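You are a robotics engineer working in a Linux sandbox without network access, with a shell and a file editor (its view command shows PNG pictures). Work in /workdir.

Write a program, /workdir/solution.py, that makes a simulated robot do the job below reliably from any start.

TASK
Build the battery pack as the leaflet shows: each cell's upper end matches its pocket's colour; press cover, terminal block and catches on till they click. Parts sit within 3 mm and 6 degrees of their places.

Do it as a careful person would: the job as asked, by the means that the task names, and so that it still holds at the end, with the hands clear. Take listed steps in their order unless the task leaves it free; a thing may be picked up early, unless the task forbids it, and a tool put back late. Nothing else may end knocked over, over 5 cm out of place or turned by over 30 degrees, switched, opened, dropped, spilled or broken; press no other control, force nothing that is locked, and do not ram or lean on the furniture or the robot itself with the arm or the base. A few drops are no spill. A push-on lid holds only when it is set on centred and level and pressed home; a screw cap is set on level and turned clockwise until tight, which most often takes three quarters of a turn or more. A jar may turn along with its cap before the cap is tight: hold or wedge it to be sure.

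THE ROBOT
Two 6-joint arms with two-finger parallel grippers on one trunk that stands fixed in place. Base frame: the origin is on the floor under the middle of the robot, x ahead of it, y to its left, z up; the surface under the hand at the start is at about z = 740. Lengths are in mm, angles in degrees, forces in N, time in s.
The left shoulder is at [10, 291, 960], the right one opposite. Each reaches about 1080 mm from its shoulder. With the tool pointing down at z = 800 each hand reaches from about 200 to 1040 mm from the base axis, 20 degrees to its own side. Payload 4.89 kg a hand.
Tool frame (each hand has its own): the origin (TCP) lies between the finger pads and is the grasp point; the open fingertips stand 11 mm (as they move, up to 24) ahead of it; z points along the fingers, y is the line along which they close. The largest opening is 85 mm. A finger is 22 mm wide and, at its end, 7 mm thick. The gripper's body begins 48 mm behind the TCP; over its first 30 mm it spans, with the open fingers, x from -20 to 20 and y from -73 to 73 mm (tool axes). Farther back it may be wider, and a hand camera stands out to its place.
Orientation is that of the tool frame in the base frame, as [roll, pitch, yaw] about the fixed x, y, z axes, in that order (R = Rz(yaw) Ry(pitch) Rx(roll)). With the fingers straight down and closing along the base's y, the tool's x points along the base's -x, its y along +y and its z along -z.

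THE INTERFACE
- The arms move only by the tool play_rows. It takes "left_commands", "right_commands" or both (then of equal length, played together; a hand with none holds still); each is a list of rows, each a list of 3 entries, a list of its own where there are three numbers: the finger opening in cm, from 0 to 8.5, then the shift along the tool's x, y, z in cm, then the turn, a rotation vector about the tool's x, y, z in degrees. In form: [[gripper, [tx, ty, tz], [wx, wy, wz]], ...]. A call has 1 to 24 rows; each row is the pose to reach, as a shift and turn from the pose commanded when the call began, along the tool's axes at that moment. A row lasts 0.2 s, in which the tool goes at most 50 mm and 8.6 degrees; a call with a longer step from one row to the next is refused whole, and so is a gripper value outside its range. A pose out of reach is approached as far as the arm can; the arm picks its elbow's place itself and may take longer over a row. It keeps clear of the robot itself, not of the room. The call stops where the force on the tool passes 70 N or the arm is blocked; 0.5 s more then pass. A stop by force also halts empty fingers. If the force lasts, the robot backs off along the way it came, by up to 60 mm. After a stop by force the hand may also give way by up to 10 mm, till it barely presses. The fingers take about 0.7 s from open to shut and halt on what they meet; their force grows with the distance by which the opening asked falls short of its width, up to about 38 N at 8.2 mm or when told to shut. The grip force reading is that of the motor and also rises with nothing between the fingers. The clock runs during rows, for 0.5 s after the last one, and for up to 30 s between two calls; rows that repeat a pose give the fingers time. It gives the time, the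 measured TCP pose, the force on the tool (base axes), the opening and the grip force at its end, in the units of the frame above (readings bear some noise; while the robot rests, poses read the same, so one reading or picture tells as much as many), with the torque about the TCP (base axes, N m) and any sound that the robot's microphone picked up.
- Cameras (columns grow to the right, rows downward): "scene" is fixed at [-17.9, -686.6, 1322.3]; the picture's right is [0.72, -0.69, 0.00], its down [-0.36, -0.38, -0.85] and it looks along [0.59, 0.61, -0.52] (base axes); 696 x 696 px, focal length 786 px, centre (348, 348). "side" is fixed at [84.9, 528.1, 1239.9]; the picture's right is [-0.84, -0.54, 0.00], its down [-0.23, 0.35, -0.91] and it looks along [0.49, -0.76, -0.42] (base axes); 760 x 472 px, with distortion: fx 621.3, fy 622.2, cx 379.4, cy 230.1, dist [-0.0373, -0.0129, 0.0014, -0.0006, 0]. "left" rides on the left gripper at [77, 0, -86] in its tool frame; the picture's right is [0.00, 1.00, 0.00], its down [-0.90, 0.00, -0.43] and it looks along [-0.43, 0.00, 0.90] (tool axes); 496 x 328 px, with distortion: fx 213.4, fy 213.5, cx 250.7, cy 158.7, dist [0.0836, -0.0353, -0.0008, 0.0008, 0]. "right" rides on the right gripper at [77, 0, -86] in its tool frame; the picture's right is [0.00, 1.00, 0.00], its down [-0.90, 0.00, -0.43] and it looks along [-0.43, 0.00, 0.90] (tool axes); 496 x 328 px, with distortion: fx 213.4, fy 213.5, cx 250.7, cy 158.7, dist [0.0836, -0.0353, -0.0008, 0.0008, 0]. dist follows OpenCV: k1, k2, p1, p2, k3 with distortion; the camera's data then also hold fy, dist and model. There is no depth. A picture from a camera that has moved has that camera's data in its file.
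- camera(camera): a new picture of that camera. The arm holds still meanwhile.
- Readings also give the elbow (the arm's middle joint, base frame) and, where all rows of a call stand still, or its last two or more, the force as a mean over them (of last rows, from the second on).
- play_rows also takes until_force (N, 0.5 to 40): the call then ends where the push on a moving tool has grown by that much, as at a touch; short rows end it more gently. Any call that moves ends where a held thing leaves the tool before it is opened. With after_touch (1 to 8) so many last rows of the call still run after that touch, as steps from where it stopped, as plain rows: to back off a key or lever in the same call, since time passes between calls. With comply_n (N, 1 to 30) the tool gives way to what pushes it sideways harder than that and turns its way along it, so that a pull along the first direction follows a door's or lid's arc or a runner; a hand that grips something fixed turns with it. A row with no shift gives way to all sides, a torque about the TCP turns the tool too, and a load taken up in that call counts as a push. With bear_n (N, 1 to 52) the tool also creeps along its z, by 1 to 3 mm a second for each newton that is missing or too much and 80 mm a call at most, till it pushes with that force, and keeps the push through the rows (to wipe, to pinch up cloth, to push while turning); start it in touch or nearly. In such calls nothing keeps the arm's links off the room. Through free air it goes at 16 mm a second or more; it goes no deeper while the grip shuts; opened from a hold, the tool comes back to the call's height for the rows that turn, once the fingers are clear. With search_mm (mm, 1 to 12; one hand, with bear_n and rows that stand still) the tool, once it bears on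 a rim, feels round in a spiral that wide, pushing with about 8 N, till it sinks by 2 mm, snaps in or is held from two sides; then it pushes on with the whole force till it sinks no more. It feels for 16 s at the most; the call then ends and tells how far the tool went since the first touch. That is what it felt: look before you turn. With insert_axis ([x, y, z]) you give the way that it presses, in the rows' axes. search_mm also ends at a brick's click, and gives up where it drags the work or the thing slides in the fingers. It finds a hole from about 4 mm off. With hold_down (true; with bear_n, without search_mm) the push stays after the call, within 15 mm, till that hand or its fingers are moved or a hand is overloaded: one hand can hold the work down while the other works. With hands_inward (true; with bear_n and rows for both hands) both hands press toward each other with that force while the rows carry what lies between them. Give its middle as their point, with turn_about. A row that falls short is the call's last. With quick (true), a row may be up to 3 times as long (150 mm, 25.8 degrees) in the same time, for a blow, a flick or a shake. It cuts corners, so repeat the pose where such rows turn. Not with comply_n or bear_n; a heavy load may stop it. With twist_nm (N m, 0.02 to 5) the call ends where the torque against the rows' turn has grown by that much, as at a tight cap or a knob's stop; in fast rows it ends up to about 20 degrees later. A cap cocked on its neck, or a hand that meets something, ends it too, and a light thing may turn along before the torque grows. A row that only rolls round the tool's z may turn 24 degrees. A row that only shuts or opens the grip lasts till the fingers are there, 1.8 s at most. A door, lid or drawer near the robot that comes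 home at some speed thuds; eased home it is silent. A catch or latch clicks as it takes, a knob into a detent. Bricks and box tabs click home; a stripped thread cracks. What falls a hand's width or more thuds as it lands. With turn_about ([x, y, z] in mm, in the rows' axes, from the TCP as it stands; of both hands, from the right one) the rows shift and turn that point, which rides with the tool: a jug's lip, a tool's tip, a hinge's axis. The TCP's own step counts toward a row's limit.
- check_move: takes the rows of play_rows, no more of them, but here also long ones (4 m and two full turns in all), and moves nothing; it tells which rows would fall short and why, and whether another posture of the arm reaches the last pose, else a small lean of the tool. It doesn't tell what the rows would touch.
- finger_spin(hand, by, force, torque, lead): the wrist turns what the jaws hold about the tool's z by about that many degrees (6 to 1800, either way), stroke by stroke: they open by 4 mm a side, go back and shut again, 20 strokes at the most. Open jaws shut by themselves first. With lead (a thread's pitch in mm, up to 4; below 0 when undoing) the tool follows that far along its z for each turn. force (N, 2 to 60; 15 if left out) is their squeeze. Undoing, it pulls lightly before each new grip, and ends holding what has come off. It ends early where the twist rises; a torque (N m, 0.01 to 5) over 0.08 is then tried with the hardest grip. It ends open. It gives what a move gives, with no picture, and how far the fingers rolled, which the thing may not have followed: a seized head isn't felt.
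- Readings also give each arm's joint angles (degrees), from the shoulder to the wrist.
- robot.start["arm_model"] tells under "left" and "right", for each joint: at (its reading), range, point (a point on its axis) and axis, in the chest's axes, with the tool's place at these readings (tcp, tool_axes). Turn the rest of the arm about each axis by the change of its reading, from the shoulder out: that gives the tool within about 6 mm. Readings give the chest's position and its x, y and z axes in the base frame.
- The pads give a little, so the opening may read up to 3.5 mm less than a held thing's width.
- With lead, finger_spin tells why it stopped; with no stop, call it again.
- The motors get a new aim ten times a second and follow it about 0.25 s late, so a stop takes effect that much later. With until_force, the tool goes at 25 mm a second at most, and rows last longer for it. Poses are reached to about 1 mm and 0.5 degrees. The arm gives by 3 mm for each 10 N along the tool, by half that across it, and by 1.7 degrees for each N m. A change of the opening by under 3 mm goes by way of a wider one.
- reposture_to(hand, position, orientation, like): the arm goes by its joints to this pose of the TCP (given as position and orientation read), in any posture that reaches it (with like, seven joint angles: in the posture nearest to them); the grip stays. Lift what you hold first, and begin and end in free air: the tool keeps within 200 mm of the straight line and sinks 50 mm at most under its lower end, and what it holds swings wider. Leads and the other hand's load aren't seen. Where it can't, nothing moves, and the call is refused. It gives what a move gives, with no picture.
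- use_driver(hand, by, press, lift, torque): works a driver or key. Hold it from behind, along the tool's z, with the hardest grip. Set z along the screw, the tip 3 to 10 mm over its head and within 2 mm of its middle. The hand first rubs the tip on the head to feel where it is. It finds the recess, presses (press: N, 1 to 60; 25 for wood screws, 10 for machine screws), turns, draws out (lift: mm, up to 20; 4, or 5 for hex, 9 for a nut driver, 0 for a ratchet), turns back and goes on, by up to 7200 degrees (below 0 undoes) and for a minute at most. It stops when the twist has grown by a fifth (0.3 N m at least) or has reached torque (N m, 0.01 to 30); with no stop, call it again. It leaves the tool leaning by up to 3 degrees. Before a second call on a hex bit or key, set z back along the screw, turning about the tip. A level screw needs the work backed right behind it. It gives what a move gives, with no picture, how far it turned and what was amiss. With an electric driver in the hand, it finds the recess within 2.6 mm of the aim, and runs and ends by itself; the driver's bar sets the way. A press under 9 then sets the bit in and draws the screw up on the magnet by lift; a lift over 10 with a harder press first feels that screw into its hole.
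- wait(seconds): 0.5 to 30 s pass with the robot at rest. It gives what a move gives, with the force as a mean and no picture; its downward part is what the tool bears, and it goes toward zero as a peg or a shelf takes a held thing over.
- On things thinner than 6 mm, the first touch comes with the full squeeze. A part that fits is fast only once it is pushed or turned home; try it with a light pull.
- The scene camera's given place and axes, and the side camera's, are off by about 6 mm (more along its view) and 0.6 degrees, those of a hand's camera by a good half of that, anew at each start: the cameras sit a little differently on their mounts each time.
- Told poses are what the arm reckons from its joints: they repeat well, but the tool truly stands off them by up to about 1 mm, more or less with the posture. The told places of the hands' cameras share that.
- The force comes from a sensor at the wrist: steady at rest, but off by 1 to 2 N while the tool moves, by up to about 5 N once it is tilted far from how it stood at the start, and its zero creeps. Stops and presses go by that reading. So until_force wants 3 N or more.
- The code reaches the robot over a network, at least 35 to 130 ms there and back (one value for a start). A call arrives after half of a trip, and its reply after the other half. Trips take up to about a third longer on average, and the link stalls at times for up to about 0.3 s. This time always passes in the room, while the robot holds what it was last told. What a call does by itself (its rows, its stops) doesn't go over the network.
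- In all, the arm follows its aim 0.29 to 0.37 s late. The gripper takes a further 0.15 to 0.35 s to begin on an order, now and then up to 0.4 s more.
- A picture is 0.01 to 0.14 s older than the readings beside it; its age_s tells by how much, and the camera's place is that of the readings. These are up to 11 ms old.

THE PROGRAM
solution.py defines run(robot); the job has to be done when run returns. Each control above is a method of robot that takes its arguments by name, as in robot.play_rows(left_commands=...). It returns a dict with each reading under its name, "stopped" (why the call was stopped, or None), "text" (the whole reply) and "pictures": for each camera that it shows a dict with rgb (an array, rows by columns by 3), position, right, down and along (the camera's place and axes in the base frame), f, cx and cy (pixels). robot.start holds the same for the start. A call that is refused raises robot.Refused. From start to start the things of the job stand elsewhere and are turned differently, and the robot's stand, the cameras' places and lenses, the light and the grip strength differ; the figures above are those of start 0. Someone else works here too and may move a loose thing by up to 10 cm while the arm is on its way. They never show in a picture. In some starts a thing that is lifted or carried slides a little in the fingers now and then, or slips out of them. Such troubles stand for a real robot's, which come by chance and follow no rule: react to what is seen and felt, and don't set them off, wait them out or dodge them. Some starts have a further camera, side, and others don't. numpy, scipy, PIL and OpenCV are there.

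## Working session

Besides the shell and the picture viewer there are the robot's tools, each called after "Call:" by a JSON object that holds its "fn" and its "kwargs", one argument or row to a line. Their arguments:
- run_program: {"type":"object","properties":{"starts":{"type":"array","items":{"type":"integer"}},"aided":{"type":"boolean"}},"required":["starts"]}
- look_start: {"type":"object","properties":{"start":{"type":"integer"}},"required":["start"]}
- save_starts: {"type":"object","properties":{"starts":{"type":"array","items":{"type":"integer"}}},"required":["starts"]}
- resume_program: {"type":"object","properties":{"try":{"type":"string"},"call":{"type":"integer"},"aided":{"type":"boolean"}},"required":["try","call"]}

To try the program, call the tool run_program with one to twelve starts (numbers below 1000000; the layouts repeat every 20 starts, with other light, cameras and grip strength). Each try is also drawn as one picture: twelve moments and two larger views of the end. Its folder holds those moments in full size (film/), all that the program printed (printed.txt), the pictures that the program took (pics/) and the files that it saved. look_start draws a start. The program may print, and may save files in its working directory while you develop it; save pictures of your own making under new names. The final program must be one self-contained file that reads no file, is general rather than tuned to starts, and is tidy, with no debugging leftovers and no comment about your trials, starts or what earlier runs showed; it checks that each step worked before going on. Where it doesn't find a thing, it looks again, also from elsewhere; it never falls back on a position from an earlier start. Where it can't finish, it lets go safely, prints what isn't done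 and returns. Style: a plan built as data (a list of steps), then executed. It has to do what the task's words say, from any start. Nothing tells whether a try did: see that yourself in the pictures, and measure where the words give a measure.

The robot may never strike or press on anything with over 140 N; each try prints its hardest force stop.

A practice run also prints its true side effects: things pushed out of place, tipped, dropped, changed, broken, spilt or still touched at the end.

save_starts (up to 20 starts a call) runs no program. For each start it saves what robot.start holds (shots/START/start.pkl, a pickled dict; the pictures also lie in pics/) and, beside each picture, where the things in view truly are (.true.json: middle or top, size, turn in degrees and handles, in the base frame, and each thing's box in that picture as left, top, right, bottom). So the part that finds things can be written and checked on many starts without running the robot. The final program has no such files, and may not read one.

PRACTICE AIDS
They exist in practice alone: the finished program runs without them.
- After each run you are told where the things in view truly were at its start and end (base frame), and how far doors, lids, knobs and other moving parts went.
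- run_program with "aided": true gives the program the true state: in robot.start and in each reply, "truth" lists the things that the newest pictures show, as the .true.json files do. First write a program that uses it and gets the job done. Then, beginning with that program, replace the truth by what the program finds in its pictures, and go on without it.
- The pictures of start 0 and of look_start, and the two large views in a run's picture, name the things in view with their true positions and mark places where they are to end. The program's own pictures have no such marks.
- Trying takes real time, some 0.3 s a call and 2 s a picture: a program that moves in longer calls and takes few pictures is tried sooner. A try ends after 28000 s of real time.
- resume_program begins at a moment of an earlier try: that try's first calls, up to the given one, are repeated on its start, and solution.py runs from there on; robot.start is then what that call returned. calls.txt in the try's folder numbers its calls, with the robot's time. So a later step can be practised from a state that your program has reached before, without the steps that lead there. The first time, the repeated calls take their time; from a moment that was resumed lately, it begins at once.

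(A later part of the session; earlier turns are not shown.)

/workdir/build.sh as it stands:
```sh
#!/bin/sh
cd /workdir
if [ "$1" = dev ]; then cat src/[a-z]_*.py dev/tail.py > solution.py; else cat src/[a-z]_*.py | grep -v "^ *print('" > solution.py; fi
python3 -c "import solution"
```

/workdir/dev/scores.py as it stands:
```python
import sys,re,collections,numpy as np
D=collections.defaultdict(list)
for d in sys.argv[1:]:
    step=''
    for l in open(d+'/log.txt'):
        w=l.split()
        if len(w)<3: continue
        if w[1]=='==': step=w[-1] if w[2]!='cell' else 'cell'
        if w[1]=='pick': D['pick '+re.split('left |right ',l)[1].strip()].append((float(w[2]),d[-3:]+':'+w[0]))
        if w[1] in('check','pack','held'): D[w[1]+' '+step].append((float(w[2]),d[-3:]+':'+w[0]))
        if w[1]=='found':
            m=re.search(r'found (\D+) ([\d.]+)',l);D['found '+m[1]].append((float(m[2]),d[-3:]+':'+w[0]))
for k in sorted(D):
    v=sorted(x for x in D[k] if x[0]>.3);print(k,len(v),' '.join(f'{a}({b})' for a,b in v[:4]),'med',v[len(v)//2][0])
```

Call:
{"fn": "run_program", "kwargs": {
  "starts": [120,140,138,131,137,130,133,136]
}}

```text
start 120: the program ran to its end; ended at 886 s after 534 calls; force stops 0; side effects: none; picture: runs/024_start120/film.png
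truly, at the start (base frame, mm): battery shell middle [466.0, -115.0, 767.0], turned 11.0 degrees; battery cell middle [524.0, -44.0, 761.0], turned 152.0 degrees; battery cell middle [650.0, -31.0, 761.0], turned 125.0 degrees; battery cell middle [420.0, 71.0, 761.0], turned 26.0 degrees; battery cell middle [426.0, -29.0, 761.0], turned 83.0 degrees; battery cell middle [577.0, 32.0, 761.0], turned 108.0 degrees; battery cell middle [600.0, -19.0, 761.0], turned -91.0 degrees; battery cell middle [484.0, 25.0, 761.0], turned 72.0 degrees; battery cell middle [649.0, 47.0, 761.0], turned -84.0 degrees; battery cell middle [596.0, 125.0, 761.0], turned 104.0 degrees; battery cell middle [300.0, -258.0, 761.0], turned 124.0 degrees; link plate middle [570.0, -395.0, 747.0], turned -21.0 degrees; battery cover middle [489.0, -245.0, 777.0], turned 57.0 degrees; terminal block middle [293.0, -205.0, 747.0], turned 120.0 degrees; release catch middle [620.0, -254.0, 749.0], turned 167.0 degrees; release catch middle [378.0, -302.0, 749.0], turned -24.0 degrees
truly, at the end (base frame, mm): battery shell middle [465.0, -116.0, 767.0], turned 10.0 degrees; battery cell middle [488.0, -98.0, 765.0], turned -168.0 degrees; battery cell middle [442.0, -134.0, 765.0], turned 118.0 degrees; battery cell middle [493.0, -124.0, 765.0], turned -148.0 degrees; battery cell middle [436.0, -107.0, 765.0], turned 109.0 degrees; battery cell middle [462.0, -103.0, 765.0], turned 118.0 degrees; battery cell middle [415.0, -139.0, 765.0], turned -77.0 degrees; battery cell middle [410.0, -113.0, 765.0], turned 68.0 degrees; battery cell middle [467.0, -129.0, 765.0], turned -67.0 degrees; battery cell middle [514.0, -94.0, 765.0], turned 40.0 degrees; battery cell middle [519.0,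 -119.0, 765.0], turned 138.0 degrees; link plate middle [464.0, -115.0, 794.0], turned 10.0 degrees; battery cover middle [465.0, -116.0, 805.0], turned 11.0 degrees; terminal block middle [465.0, -116.0, 842.0], turned 10.0 degrees; release catch middle [511.0, -107.0, 814.0], turned -169.0 degrees; release catch middle [419.0, -124.0, 814.0], turned 10.0 degrees
 534 The battery pack is built.

start 140: the program ran to its end; ended at 776 s after 482 calls; force stops 0; side effects: none; picture: runs/024_start140/film.png
truly, at the start (base frame, mm): battery shell middle [466.0, -115.0, 767.0], turned 11.0 degrees; battery cell middle [524.0, -44.0, 761.0], turned 152.0 degrees; battery cell middle [650.0, -31.0, 761.0], turned 125.0 degrees; battery cell middle [420.0, 71.0, 761.0], turned 26.0 degrees; battery cell middle [426.0, -29.0, 761.0], turned 83.0 degrees; battery cell middle [577.0, 32.0, 761.0], turned 108.0 degrees; battery cell middle [600.0, -19.0, 761.0], turned -91.0 degrees; battery cell middle [484.0, 25.0, 761.0], turned 72.0 degrees; battery cell middle [649.0, 47.0, 761.0], turned -84.0 degrees; battery cell middle [596.0, 125.0, 761.0], turned 104.0 degrees; battery cell middle [300.0, -258.0, 761.0], turned 124.0 degrees; link plate middle [570.0, -395.0, 747.0], turned -21.0 degrees; battery cover middle [489.0, -245.0, 777.0], turned 57.0 degrees; terminal block middle [293.0, -205.0, 747.0], turned 120.0 degrees; release catch middle [620.0, -254.0, 749.0], turned 167.0 degrees; release catch middle [378.0, -302.0, 749.0], turned -24.0 degrees
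truly, at the end (base frame, mm): battery shell middle [465.0, -116.0, 767.0], turned 11.0 degrees; battery cell middle [488.0, -98.0, 765.0], turned -167.0 degrees; battery cell middle [442.0, -134.0, 765.0], turned 119.0 degrees; battery cell middle [493.0, -123.0, 765.0], turned -147.0 degrees; battery cell middle [437.0, -108.0, 765.0], turned 109.0 degrees; battery cell middle [462.0, -103.0, 765.0], turned 119.0 degrees; battery cell middle [416.0, -139.0, 765.0], turned -67.0 degrees; battery cell middle [411.0, -114.0, 765.0], turned 69.0 degrees; battery cell middle [467.0, -129.0, 765.0], turned -71.0 degrees; battery cell middle [514.0, -93.0, 765.0], turned 40.0 degrees; battery cell middle [519.0, -119.0, 765.0], turned 137.0 degrees; link plate middle [465.0, -116.0, 794.0], turned 11.0 degrees; battery cover middle [465.0, -116.0, 805.0], turned 11.0 degrees; terminal block middle [465.0, -116.0, 842.0], turned 11.0 degrees; release catch middle [419.0, -125.0, 814.0], turned -169.0 degrees; release catch middle [511.0, -107.0, 814.0], turned 12.0 degrees
 482 The battery pack is built.

start 138: the program ran to its end; ended at 859 s after 513 calls; force stops 0; side effects: none; picture: runs/024_start138/film.png
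truly, at the start (base frame, mm): battery shell middle [317.0, 334.0, 767.0], turned -111.0 degrees; battery cell middle [479.0, 39.0, 761.0], turned -28.0 degrees; battery cell middle [579.0, 201.0, 761.0], turned 125.0 degrees; battery cell middle [554.0, 280.0, 761.0], turned -103.0 degrees; battery cell middle [390.0, 180.0, 761.0], turned -87.0 degrees; battery cell middle [522.0, 236.0, 761.0], turned 121.0 degrees; battery cell middle [564.0, 156.0, 761.0], turned 13.0 degrees; battery cell middle [436.0, 237.0, 761.0], turned 55.0 degrees; battery cell middle [513.0, -33.0, 761.0], turned 75.0 degrees; battery cell middle [484.0, 350.0, 761.0], turned 78.0 degrees; battery cell middle [294.0, -101.0, 761.0], turned -6.0 degrees; link plate middle [321.0, 52.0, 747.0], turned 158.0 degrees; battery cover middle [429.0, -93.0, 777.0], turned -115.0 degrees; terminal block middle [592.0, 77.0, 747.0], turned -156.0 degrees; release catch middle [438.0, 119.0, 749.0], turned -42.0 degrees; release catch middle [330.0, 160.0, 749.0], turned -179.0 degrees
truly, at the end (base frame, mm): battery shell middle [318.0, 331.0, 767.0], turned -110.0 degrees; battery cell middle [321.0, 302.0, 765.0], turned 27.0 degrees; battery cell middle [312.0, 277.0, 765.0], turned -150.0 degrees; battery cell middle [297.0, 310.0, 765.0], turned 166.0 degrees; battery cell middle [324.0, 385.0, 765.0], turned 31.0 degrees; battery cell middle [331.0, 326.0, 765.0], turned -168.0 degrees; battery cell middle [305.0, 335.0, 765.0], turned 80.0 degrees; battery cell middle [348.0, 375.0, 765.0], turned 110.0 degrees; battery cell middle [340.0, 351.0, 765.0], turned 160.0 degrees; battery cell middle [315.0, 360.0, 765.0], turned 115.0 degrees; battery cell middle [287.0, 286.0,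 765.0], turned 42.0 degrees; link plate middle [317.0, 331.0, 794.0], turned -110.0 degrees; battery cover middle [318.0, 331.0, 805.0], turned -110.0 degrees; terminal block middle [318.0, 331.0, 842.0], turned -110.0 degrees; release catch middle [302.0, 287.0, 814.0], turned 70.0 degrees; release catch middle [334.0, 375.0, 814.0], turned -110.0 degrees
 169 cell 6: the cell, red end up slipped out of the fingers
 513 The battery pack is built.

start 131: the program ran to its end; ended at 814 s after 480 calls; force stops 0; side effects: none; picture: runs/024_start131/film.png
truly, at the start (base frame, mm): battery shell middle [293.0, -89.0, 767.0], turned -52.0 degrees; battery cell middle [373.0, 273.0, 761.0], turned -132.0 degrees; battery cell middle [487.0, 185.0, 761.0], turned 67.0 degrees; battery cell middle [259.0, 97.0, 761.0], turned 91.0 degrees; battery cell middle [308.0, 133.0, 761.0], turned -5.0 degrees; battery cell middle [616.0, 199.0, 761.0], turned 92.0 degrees; battery cell middle [326.0, 300.0, 761.0], turned -136.0 degrees; battery cell middle [441.0, 194.0, 761.0], turned 71.0 degrees; battery cell middle [575.0, 180.0, 761.0], turned -5.0 degrees; battery cell middle [446.0, 327.0, 761.0], turned 67.0 degrees; battery cell middle [412.0, 88.0, 761.0], turned -59.0 degrees; link plate middle [428.0, -56.0, 747.0], turned -81.0 degrees; battery cover middle [554.0, -13.0, 777.0], turned 56.0 degrees; terminal block middle [368.0, 140.0, 747.0], turned -110.0 degrees; release catch middle [422.0, 148.0, 749.0], turned -66.0 degrees; release catch middle [576.0, -187.0, 749.0], turned -165.0 degrees
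truly, at the end (base frame, mm): battery shell middle [295.0, -89.0, 767.0], turned -51.0 degrees; battery cell middle [301.0, -117.0, 765.0], turned -90.0 degrees; battery cell middle [305.0, -80.0, 765.0], turned 16.0 degrees; battery cell middle [251.0, -56.0, 765.0], turned 55.0 degrees; battery cell middle [284.0, -97.0, 765.0], turned -60.0 degrees; battery cell middle [271.0, -40.0, 765.0], turned 27.0 degrees; battery cell middle [317.0, -138.0, 765.0], turned 159.0 degrees; battery cell middle [338.0, -121.0, 765.0], turned 35.0 degrees; battery cell middle [288.0, -61.0, 765.0], turned -41.0 degrees; battery cell middle [268.0, -77.0, 765.0], turned 2.0 degrees; battery cell middle [321.0, -102.0, 765.0], turned -123.0 degrees; link plate middle [295.0, -89.0, 794.0], turned -51.0 degrees; battery cover middle [295.0, -89.0, 805.0], turned 129.0 degrees; terminal block middle [295.0, -89.0, 842.0], turned -51.0 degrees; release catch middle [324.0, -126.0, 814.0], turned -51.0 degrees; release catch middle [265.0, -53.0, 814.0], turned 128.0 degrees
 480 The battery pack is built.

start 137: the program ran to its end; ended at 827 s after 470 calls; force stops 0; side effects: none; picture: runs/024_start137/film.png
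truly, at the start (base frame, mm): battery shell middle [388.0, 293.0, 767.0], turned 39.0 degrees; battery cell middle [536.0, 29.0, 761.0], turned 111.0 degrees; battery cell middle [549.0, 267.0, 761.0], turned 100.0 degrees; battery cell middle [632.0, 30.0, 761.0], turned -27.0 degrees; battery cell middle [347.0, -56.0, 761.0], turned 115.0 degrees; battery cell middle [611.0, 213.0, 761.0], turned 66.0 degrees; battery cell middle [548.0, 204.0, 761.0], turned 153.0 degrees; battery cell middle [353.0, 76.0, 761.0], turned 129.0 degrees; battery cell middle [490.0, -18.0, 761.0], turned 24.0 degrees; battery cell middle [492.0, 189.0, 761.0], turned 103.0 degrees; battery cell middle [574.0, -54.0, 761.0], turned 42.0 degrees; link plate middle [424.0, -138.0, 747.0], turned 104.0 degrees; battery cover middle [577.0, -166.0, 777.0], turned -127.0 degrees; terminal block middle [526.0, 119.0, 747.0], turned 135.0 degrees; release catch middle [445.0, -4.0, 749.0], turned 74.0 degrees; release catch middle [660.0, -64.0, 749.0], turned 52.0 degrees
truly, at the end (base frame, mm): battery shell middle [387.0, 293.0, 767.0], turned 39.0 degrees; battery cell middle [354.0, 250.0, 765.0], turned 163.0 degrees; battery cell middle [374.0, 267.0, 765.0], turned 125.0 degrees; battery cell middle [396.0, 283.0, 765.0], turned 8.0 degrees; battery cell middle [436.0, 316.0, 765.0], turned 141.0 degrees; battery cell middle [419.0, 336.0, 765.0], turned 119.0 degrees; battery cell middle [415.0, 299.0, 765.0], turned 84.0 degrees; battery cell middle [338.0, 271.0, 765.0], turned 152.0 degrees; battery cell middle [358.0, 287.0, 765.0], turned 77.0 degrees; battery cell middle [379.0, 304.0, 765.0], turned 141.0 degrees; battery cell middle [399.0, 319.0, 765.0], turned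 65.0 degrees; link plate middle [387.0, 293.0, 794.0], turned -142.0 degrees; battery cover middle [387.0, 293.0, 805.0], turned -142.0 degrees; terminal block middle [387.0, 293.0, 842.0], turned 38.0 degrees; release catch middle [350.0, 264.0, 814.0], turned 38.0 degrees; release catch middle [424.0, 322.0, 814.0], turned 38.0 degrees
 470 The battery pack is built.

start 130: the program ran to its end; ended at 898 s after 512 calls; force stops 0; side effects: none; picture: runs/024_start130/film.png
truly, at the start (base frame, mm): battery shell middle [531.0, -93.0, 767.0], turned 165.0 degrees; battery cell middle [708.0, 21.0, 761.0], turned 126.0 degrees; battery cell middle [602.0, -10.0, 761.0], turned 111.0 degrees; battery cell middle [426.0, -78.0, 761.0], turned -3.0 degrees; battery cell middle [657.0, 147.0, 761.0], turned 105.0 degrees; battery cell middle [677.0, -40.0, 761.0], turned 118.0 degrees; battery cell middle [504.0, 145.0, 761.0], turned -179.0 degrees; battery cell middle [643.0, -104.0, 761.0], turned 89.0 degrees; battery cell middle [603.0, 131.0, 761.0], turned -138.0 degrees; battery cell middle [483.0, 0.0, 761.0], turned 112.0 degrees; battery cell middle [711.0, -147.0, 761.0], turned 171.0 degrees; link plate middle [439.0, -222.0, 747.0], turned -89.0 degrees; battery cover middle [541.0, -292.0, 777.0], turned 62.0 degrees; terminal block middle [497.0, 79.0, 747.0], turned -99.0 degrees; release catch middle [661.0, -283.0, 749.0], turned -52.0 degrees; release catch middle [717.0, -353.0, 749.0], turned -177.0 degrees
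truly, at the end (base frame, mm): battery shell middle [530.0, -92.0, 767.0], turned 165.0 degrees; battery cell middle [508.0, -73.0, 765.0], turned 17.0 degrees; battery cell middle [526.0, -104.0, 765.0], turned 96.0 degrees; battery cell middle [551.0, -111.0, 765.0], turned -3.0 degrees; battery cell middle [482.0, -66.0, 765.0], turned -20.0 degrees; battery cell middle [475.0, -91.0, 765.0], turned 119.0 degrees; battery cell middle [501.0, -99.0, 765.0], turned 150.0 degrees; battery cell middle [558.0, -86.0, 765.0], turned 58.0 degrees; battery cell middle [533.0, -79.0, 765.0], turned -164.0 degrees; battery cell middle [577.0, -119.0, 765.0], turned 82.0 degrees; battery cell middle [583.0, -92.0, 765.0], turned 167.0 degrees; link plate middle [530.0, -92.0, 794.0], turned -15.0 degrees; battery cover middle [530.0, -92.0, 805.0], turned 165.0 degrees; terminal block middle [530.0, -92.0, 842.0], turned -15.0 degrees; release catch middle [575.0, -104.0, 814.0], turned -15.0 degrees; release catch middle [484.0, -80.0, 814.0], turned 165.0 degrees
 170 cell 6: the cell, red end up slipped out of the fingers
 512 The battery pack is built.

start 133: the program ran to its end; ended at 1000 s after 557 calls; force stops 0; side effects: none; picture: runs/024_start133/film.png
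truly, at the start (base frame, mm): battery shell middle [431.0, 177.0, 767.0], turned -154.0 degrees; battery cell middle [508.0, 28.0, 761.0], turned -158.0 degrees; battery cell middle [733.0, 138.0, 761.0], turned 116.0 degrees; battery cell middle [591.0, -23.0, 761.0], turned 145.0 degrees; battery cell middle [718.0, -179.0, 761.0], turned -32.0 degrees; battery cell middle [648.0, 185.0, 761.0], turned 67.0 degrees; battery cell middle [700.0, 198.0, 761.0], turned -100.0 degrees; battery cell middle [630.0, 35.0, 761.0], turned 100.0 degrees; battery cell middle [540.0, 133.0, 761.0], turned -39.0 degrees; battery cell middle [462.0, 81.0, 761.0], turned 105.0 degrees; battery cell middle [497.0, -197.0, 761.0], turned 151.0 degrees; link plate middle [591.0, -158.0, 747.0], turned 107.0 degrees; battery cover middle [371.0, -283.0, 777.0], turned 93.0 degrees; terminal block middle [706.0, 90.0, 747.0], turned 90.0 degrees; release catch middle [682.0, -38.0, 749.0], turned 136.0 degrees; release catch middle [402.0, -66.0, 749.0], turned 2.0 degrees
truly, at the end (base frame, mm): battery shell middle [431.0, 175.0, 767.0], turned -155.0 degrees; battery cell middle [460.0, 174.0, 765.0], turned -117.0 degrees; battery cell middle [449.0, 197.0, 765.0], turned 128.0 degrees; battery cell middle [402.0, 175.0, 765.0], turned 120.0 degrees; battery cell middle [426.0, 187.0, 765.0], turned -8.0 degrees; battery cell middle [484.0, 185.0, 765.0], turned 78.0 degrees; battery cell middle [473.0, 209.0, 765.0], turned -62.0 degrees; battery cell middle [389.0, 140.0, 765.0], turned 140.0 degrees; battery cell middle [413.0, 151.0, 765.0], turned -29.0 degrees; battery cell middle [436.0, 163.0, 765.0], turned 130.0 degrees; battery cell middle [378.0, 164.0,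 765.0], turned 152.0 degrees; link plate middle [431.0, 175.0, 794.0], turned -154.0 degrees; battery cover middle [431.0, 175.0, 805.0], turned 25.0 degrees; terminal block middle [431.0, 175.0, 842.0], turned 25.0 degrees; release catch middle [389.0, 155.0, 814.0], turned -155.0 degrees; release catch middle [474.0, 195.0, 814.0], turned 26.0 degrees
 213 cell 8: the cell, red end up slipped out of the fingers
 361 cover: the cover slipped out of the fingers
 557 The battery pack is built.

start 136: the program ran to its end; ended at 770 s after 482 calls; force stops 0; side effects: none; picture: runs/024_start136/film.png
truly, at the start (base frame, mm): battery shell middle [502.0, 64.0, 767.0], turned -30.0 degrees; battery cell middle [616.0, 67.0, 761.0], turned 174.0 degrees; battery cell middle [595.0, 240.0, 761.0], turned 94.0 degrees; battery cell middle [332.0, 175.0, 761.0], turned -165.0 degrees; battery cell middle [603.0, 10.0, 761.0], turned 163.0 degrees; battery cell middle [521.0, 200.0, 761.0], turned 69.0 degrees; battery cell middle [575.0, 166.0, 761.0], turned -144.0 degrees; battery cell middle [378.0, 100.0, 761.0], turned 62.0 degrees; battery cell middle [664.0, -45.0, 761.0], turned 59.0 degrees; battery cell middle [393.0, 189.0, 761.0], turned 112.0 degrees; battery cell middle [319.0, -28.0, 761.0], turned 19.0 degrees; link plate middle [520.0, -143.0, 747.0], turned 93.0 degrees; battery cover middle [635.0, -198.0, 777.0], turned 74.0 degrees; terminal block middle [371.0, 6.0, 747.0], turned 141.0 degrees; release catch middle [433.0, -55.0, 749.0], turned -91.0 degrees; release catch middle [345.0, -78.0, 749.0], turned 166.0 degrees
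truly, at the end (base frame, mm): battery shell middle [502.0, 65.0, 767.0], turned -30.0 degrees; battery cell middle [531.0, 63.0, 765.0], turned 129.0 degrees; battery cell middle [462.0, 102.0, 765.0], turned 49.0 degrees; battery cell middle [495.0, 53.0, 765.0], turned 160.0 degrees; battery cell middle [449.0, 79.0, 765.0], turned 157.0 degrees; battery cell middle [508.0, 77.0, 765.0], turned 39.0 degrees; battery cell middle [485.0, 89.0, 765.0], turned -159.0 degrees; battery cell middle [554.0, 50.0, 765.0], turned 47.0 degrees; battery cell middle [517.0, 41.0, 765.0], turned 92.0 degrees; battery cell middle [472.0, 67.0, 765.0], turned 67.0 degrees; battery cell middle [541.0, 28.0, 765.0], turned -29.0 degrees; link plate middle [501.0, 65.0, 794.0], turned 151.0 degrees; battery cover middle [502.0, 65.0, 805.0], turned 151.0 degrees; terminal block middle [502.0, 65.0, 842.0], turned 151.0 degrees; release catch middle [460.0, 88.0, 814.0], turned -29.0 degrees; release catch middle [543.0, 42.0, 814.0], turned 151.0 degrees
 482 The battery pack is built.
```

```bash
cd /workdir; rm -rf dev/src_v024; cp -r src dev/src_v024; K=30 python3 dev/ev.py runs/024* | cut -c1-130; python3 dev/scores.py runs/024* | cut -c1-90; grep -h "would fall" runs/024*/log.txt | wc -l
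```

```text
# runs/024_start120
513    > heard: pop
519 home second catch [-0.7  0.3 -1.1] {'snap': 2, 'pop': 1} @r [510, -106, 847] make_fast/press_home/feel
525 home terminal block [ 0.3  0.1 -1. ] {'snap': 2, 'pop': 1} @r [465, -115, 874] make_fast/press_home/press
531 home first catch [ 0.7  0.3 -1.2] {'snap': 2, 'pop': 1} @r [419, -124, 847] make_fast/press_home/press
534 The battery pack is built.
# runs/024_start130
170    > stopped in row 7 (left hand): the held thing left the tool; the commanded pose is now the measured one
170 cell 6: the cell, red end up slipped out of the fingers @l [600, 88, 883] install/travel/move
509 home second catch [ 0.3  0.7 -1.1] {'snap': 1} @r [484, -79, 847] make_fast/press_home/feel
512 The battery pack is built.
# runs/024_start131
127 held 0.91 2.2 21.6
480 The battery pack is built.
# runs/024_start133
213    > stopped in row 9 (left hand): the held thing left the tool; the commanded pose is now the measured one
213 cell 8: the cell, red end up slipped out of the fingers @l [542, 54, 884] install/travel/move
256 held 0.86 2.4 21.8
361    > stopped in row 8 (right hand): the held thing left the tool; the commanded pose is now the measured one
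361 cover: the cover slipped out of the fingers @r [383, -188, 895] install/travel/move
445 pack 0.59 [432. 175.] 0.3 left pack
510 again [ 0.1  0.2 -1.2] 1
535    > heard: pop
541 home second catch [-0.4 -0.2 -1.9] {'snap': 2, 'pop': 1} @r [388, 154, 846] make_fast/press_home/feel
547 home terminal block [ 0.1  0.2 -1.7] {'snap': 2, 'pop': 1} @r [431, 174, 873] make_fast/press_home/press
553 home first catch [ 0.5 -0.4 -2. ] {'snap': 2, 'pop': 1} @r [474, 193, 846] make_fast/press_home/press
557 The battery pack is built.
# runs/024_start136
461    > heard: pop
467 home second catch [-0.3  0.2 -1.1] {'snap': 2, 'pop': 1} @l [542, 42, 847] make_fast/press_home/feel
473 home terminal block [ 0.4  0.3 -1.3] {'snap': 2, 'pop': 1} @l [501, 65, 874] make_fast/press_home/press
479 home first catch [-0.1  0.  -1.4] {'snap': 2, 'pop': 1} @l [460, 88, 846] make_fast/press_home/press
482 The battery pack is built.
# runs/024_start137
441 home first catch [-0.2  0.2 -1.3] {'snap': 1} @r [349, 264, 847] make_fast/press_home/feel
466 home second catch [-0.   0.1 -1.2] {'snap': 1} @r [423, 322, 847] make_fast/press_home/feel
470 The battery pack is built.
# runs/024_start138
169    > heard: thud | stopped in row 10 (right hand): the held thing left the tool; the commanded pose is now the
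169 cell 6: the cell, red end up slipped out of the fingers @r [366, 252, 884] install/travel/move
513 The battery pack is built.
# runs/024_start140
395 again [ 0.3 -0.7 -1.1] 1
482 The battery pack is built.
check block 8 0.87(131:397) 0.93(130:424) 0.93(133:458) 0.93(136:384) med 0.95
check catch 16 0.92(131:477) 0.96(140:457) 0.98(120:489) 0.98(120:516) med 0.98
check cell 80 0.82(120:198) 0.82(140:138) 0.84(136:200) 0.84(140:226) med 0.92
check cover 8 0.76(131:356) 0.81(137:346) 0.82(133:417) 0.86(120:354) med 0.91
check plate 8 0.76(131:331) 0.79(120:333) 0.79(136:321) 0.8(137:325) med 0.8
found catch 24 0.77(136:46) 0.79(138:48) 0.82(133:243) 0.82(136:46) med 0.9
found cell on its side 1 0.74(133:243) med 0.74
found cell, blue end up 34 0.63(130:47) 0.63(138:48) 0.64(138:48) 0.65(130:47) med 0.75
found cell, red end up 58 0.69(138:48) 0.72(138:48) 0.77(136:46) 0.79(136:46) med 0.9
found cover 12 0.79(136:46) 0.8(138:48) 0.83(130:200) 0.85(133:391) med 0.87
found link plate 11 0.79(138:48) 0.86(133:243) 0.89(120:47) 0.89(138:201) med 0.91
found terminal block 12 0.77(140:47) 0.78(138:48) 0.79(130:47) 0.79(138:201) med 0.84
held block 8 0.62(136:376) 0.65(138:420) 0.67(130:414) 0.67(131:386) med 0.76
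held catch 16 0.56(133:528) 0.57(140:444) 0.58(120:476) 0.61(131:441) med 0.65
held cell 80 0.63(140:60) 0.65(140:193) 0.7(131:148) 0.7(137:194) med 0.86
held cover 8 0.67(136:334) 0.67(138:383) 0.68(130:378) 0.71(137:338) med 0.74
held plate 8 0.78(136:311) 0.84(131:318) 0.85(130:356) 0.87(133:336) med 0.88
pack block 8 0.59(133:445) 0.66(136:376) 0.7(140:385) 0.74(120:416) med 0.79
pack catch 16 0.67(120:476) 0.7(131:441) 0.72(133:528) 0.72(138:476) med 0.83
pack cell 80 0.6(131:271) 0.6(136:192) 0.62(120:272) 0.62(130:256) med 0.81
pack cover 8 0.73(137:338) 0.74(136:334) 0.75(120:346) 0.75(133:404) med 0.76
pack plate 8 0.78(137:317) 0.79(133:336) 0.82(130:356) 0.84(120:320) med 0.86
pick catch 16 0.88(138:489) 0.94(131:432) 0.94(133:519) 0.94(138:467) med 1.0
pick cell on its side 8 0.83(140:249) 0.85(120:246) 0.85(130:285) 0.88(136:243) med 0.92
pick cell, blue end up 40 0.92(133:51) 0.92(140:184) 0.95(120:136) 0.95(120:179) med 0.95
pick cell, red end up 50 0.92(136:157) 0.95(120:114) 0.95(120:157) 0.95(120:202) med 0.95
pick cover 9 0.8(130:369) 0.84(136:325) 0.85(133:395) 0.87(137:329) med 0.88
pick link plate 8 0.95(130:347) 0.96(131:309) 0.96(133:327) 0.97(137:307) med 0.98
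pick terminal block 9 0.75(140:376) 0.82(130:405) 0.82(137:366) 0.83(136:367) med 0.85
4
```

```bash
cd /workdir && ./build.sh && awk 'length>100{print FNR": "$0}' solution.py; grep -n 'print(' solution.py; cp solution.py dev/solution_025.py
```

```text
1496:                print(f"{step.name}: {setback}")
1508:                print(f"While clearing the hands: {setback}")
1518:    print("Not done: " + ", ".join(missing) if missing else "The battery pack is built.")
```

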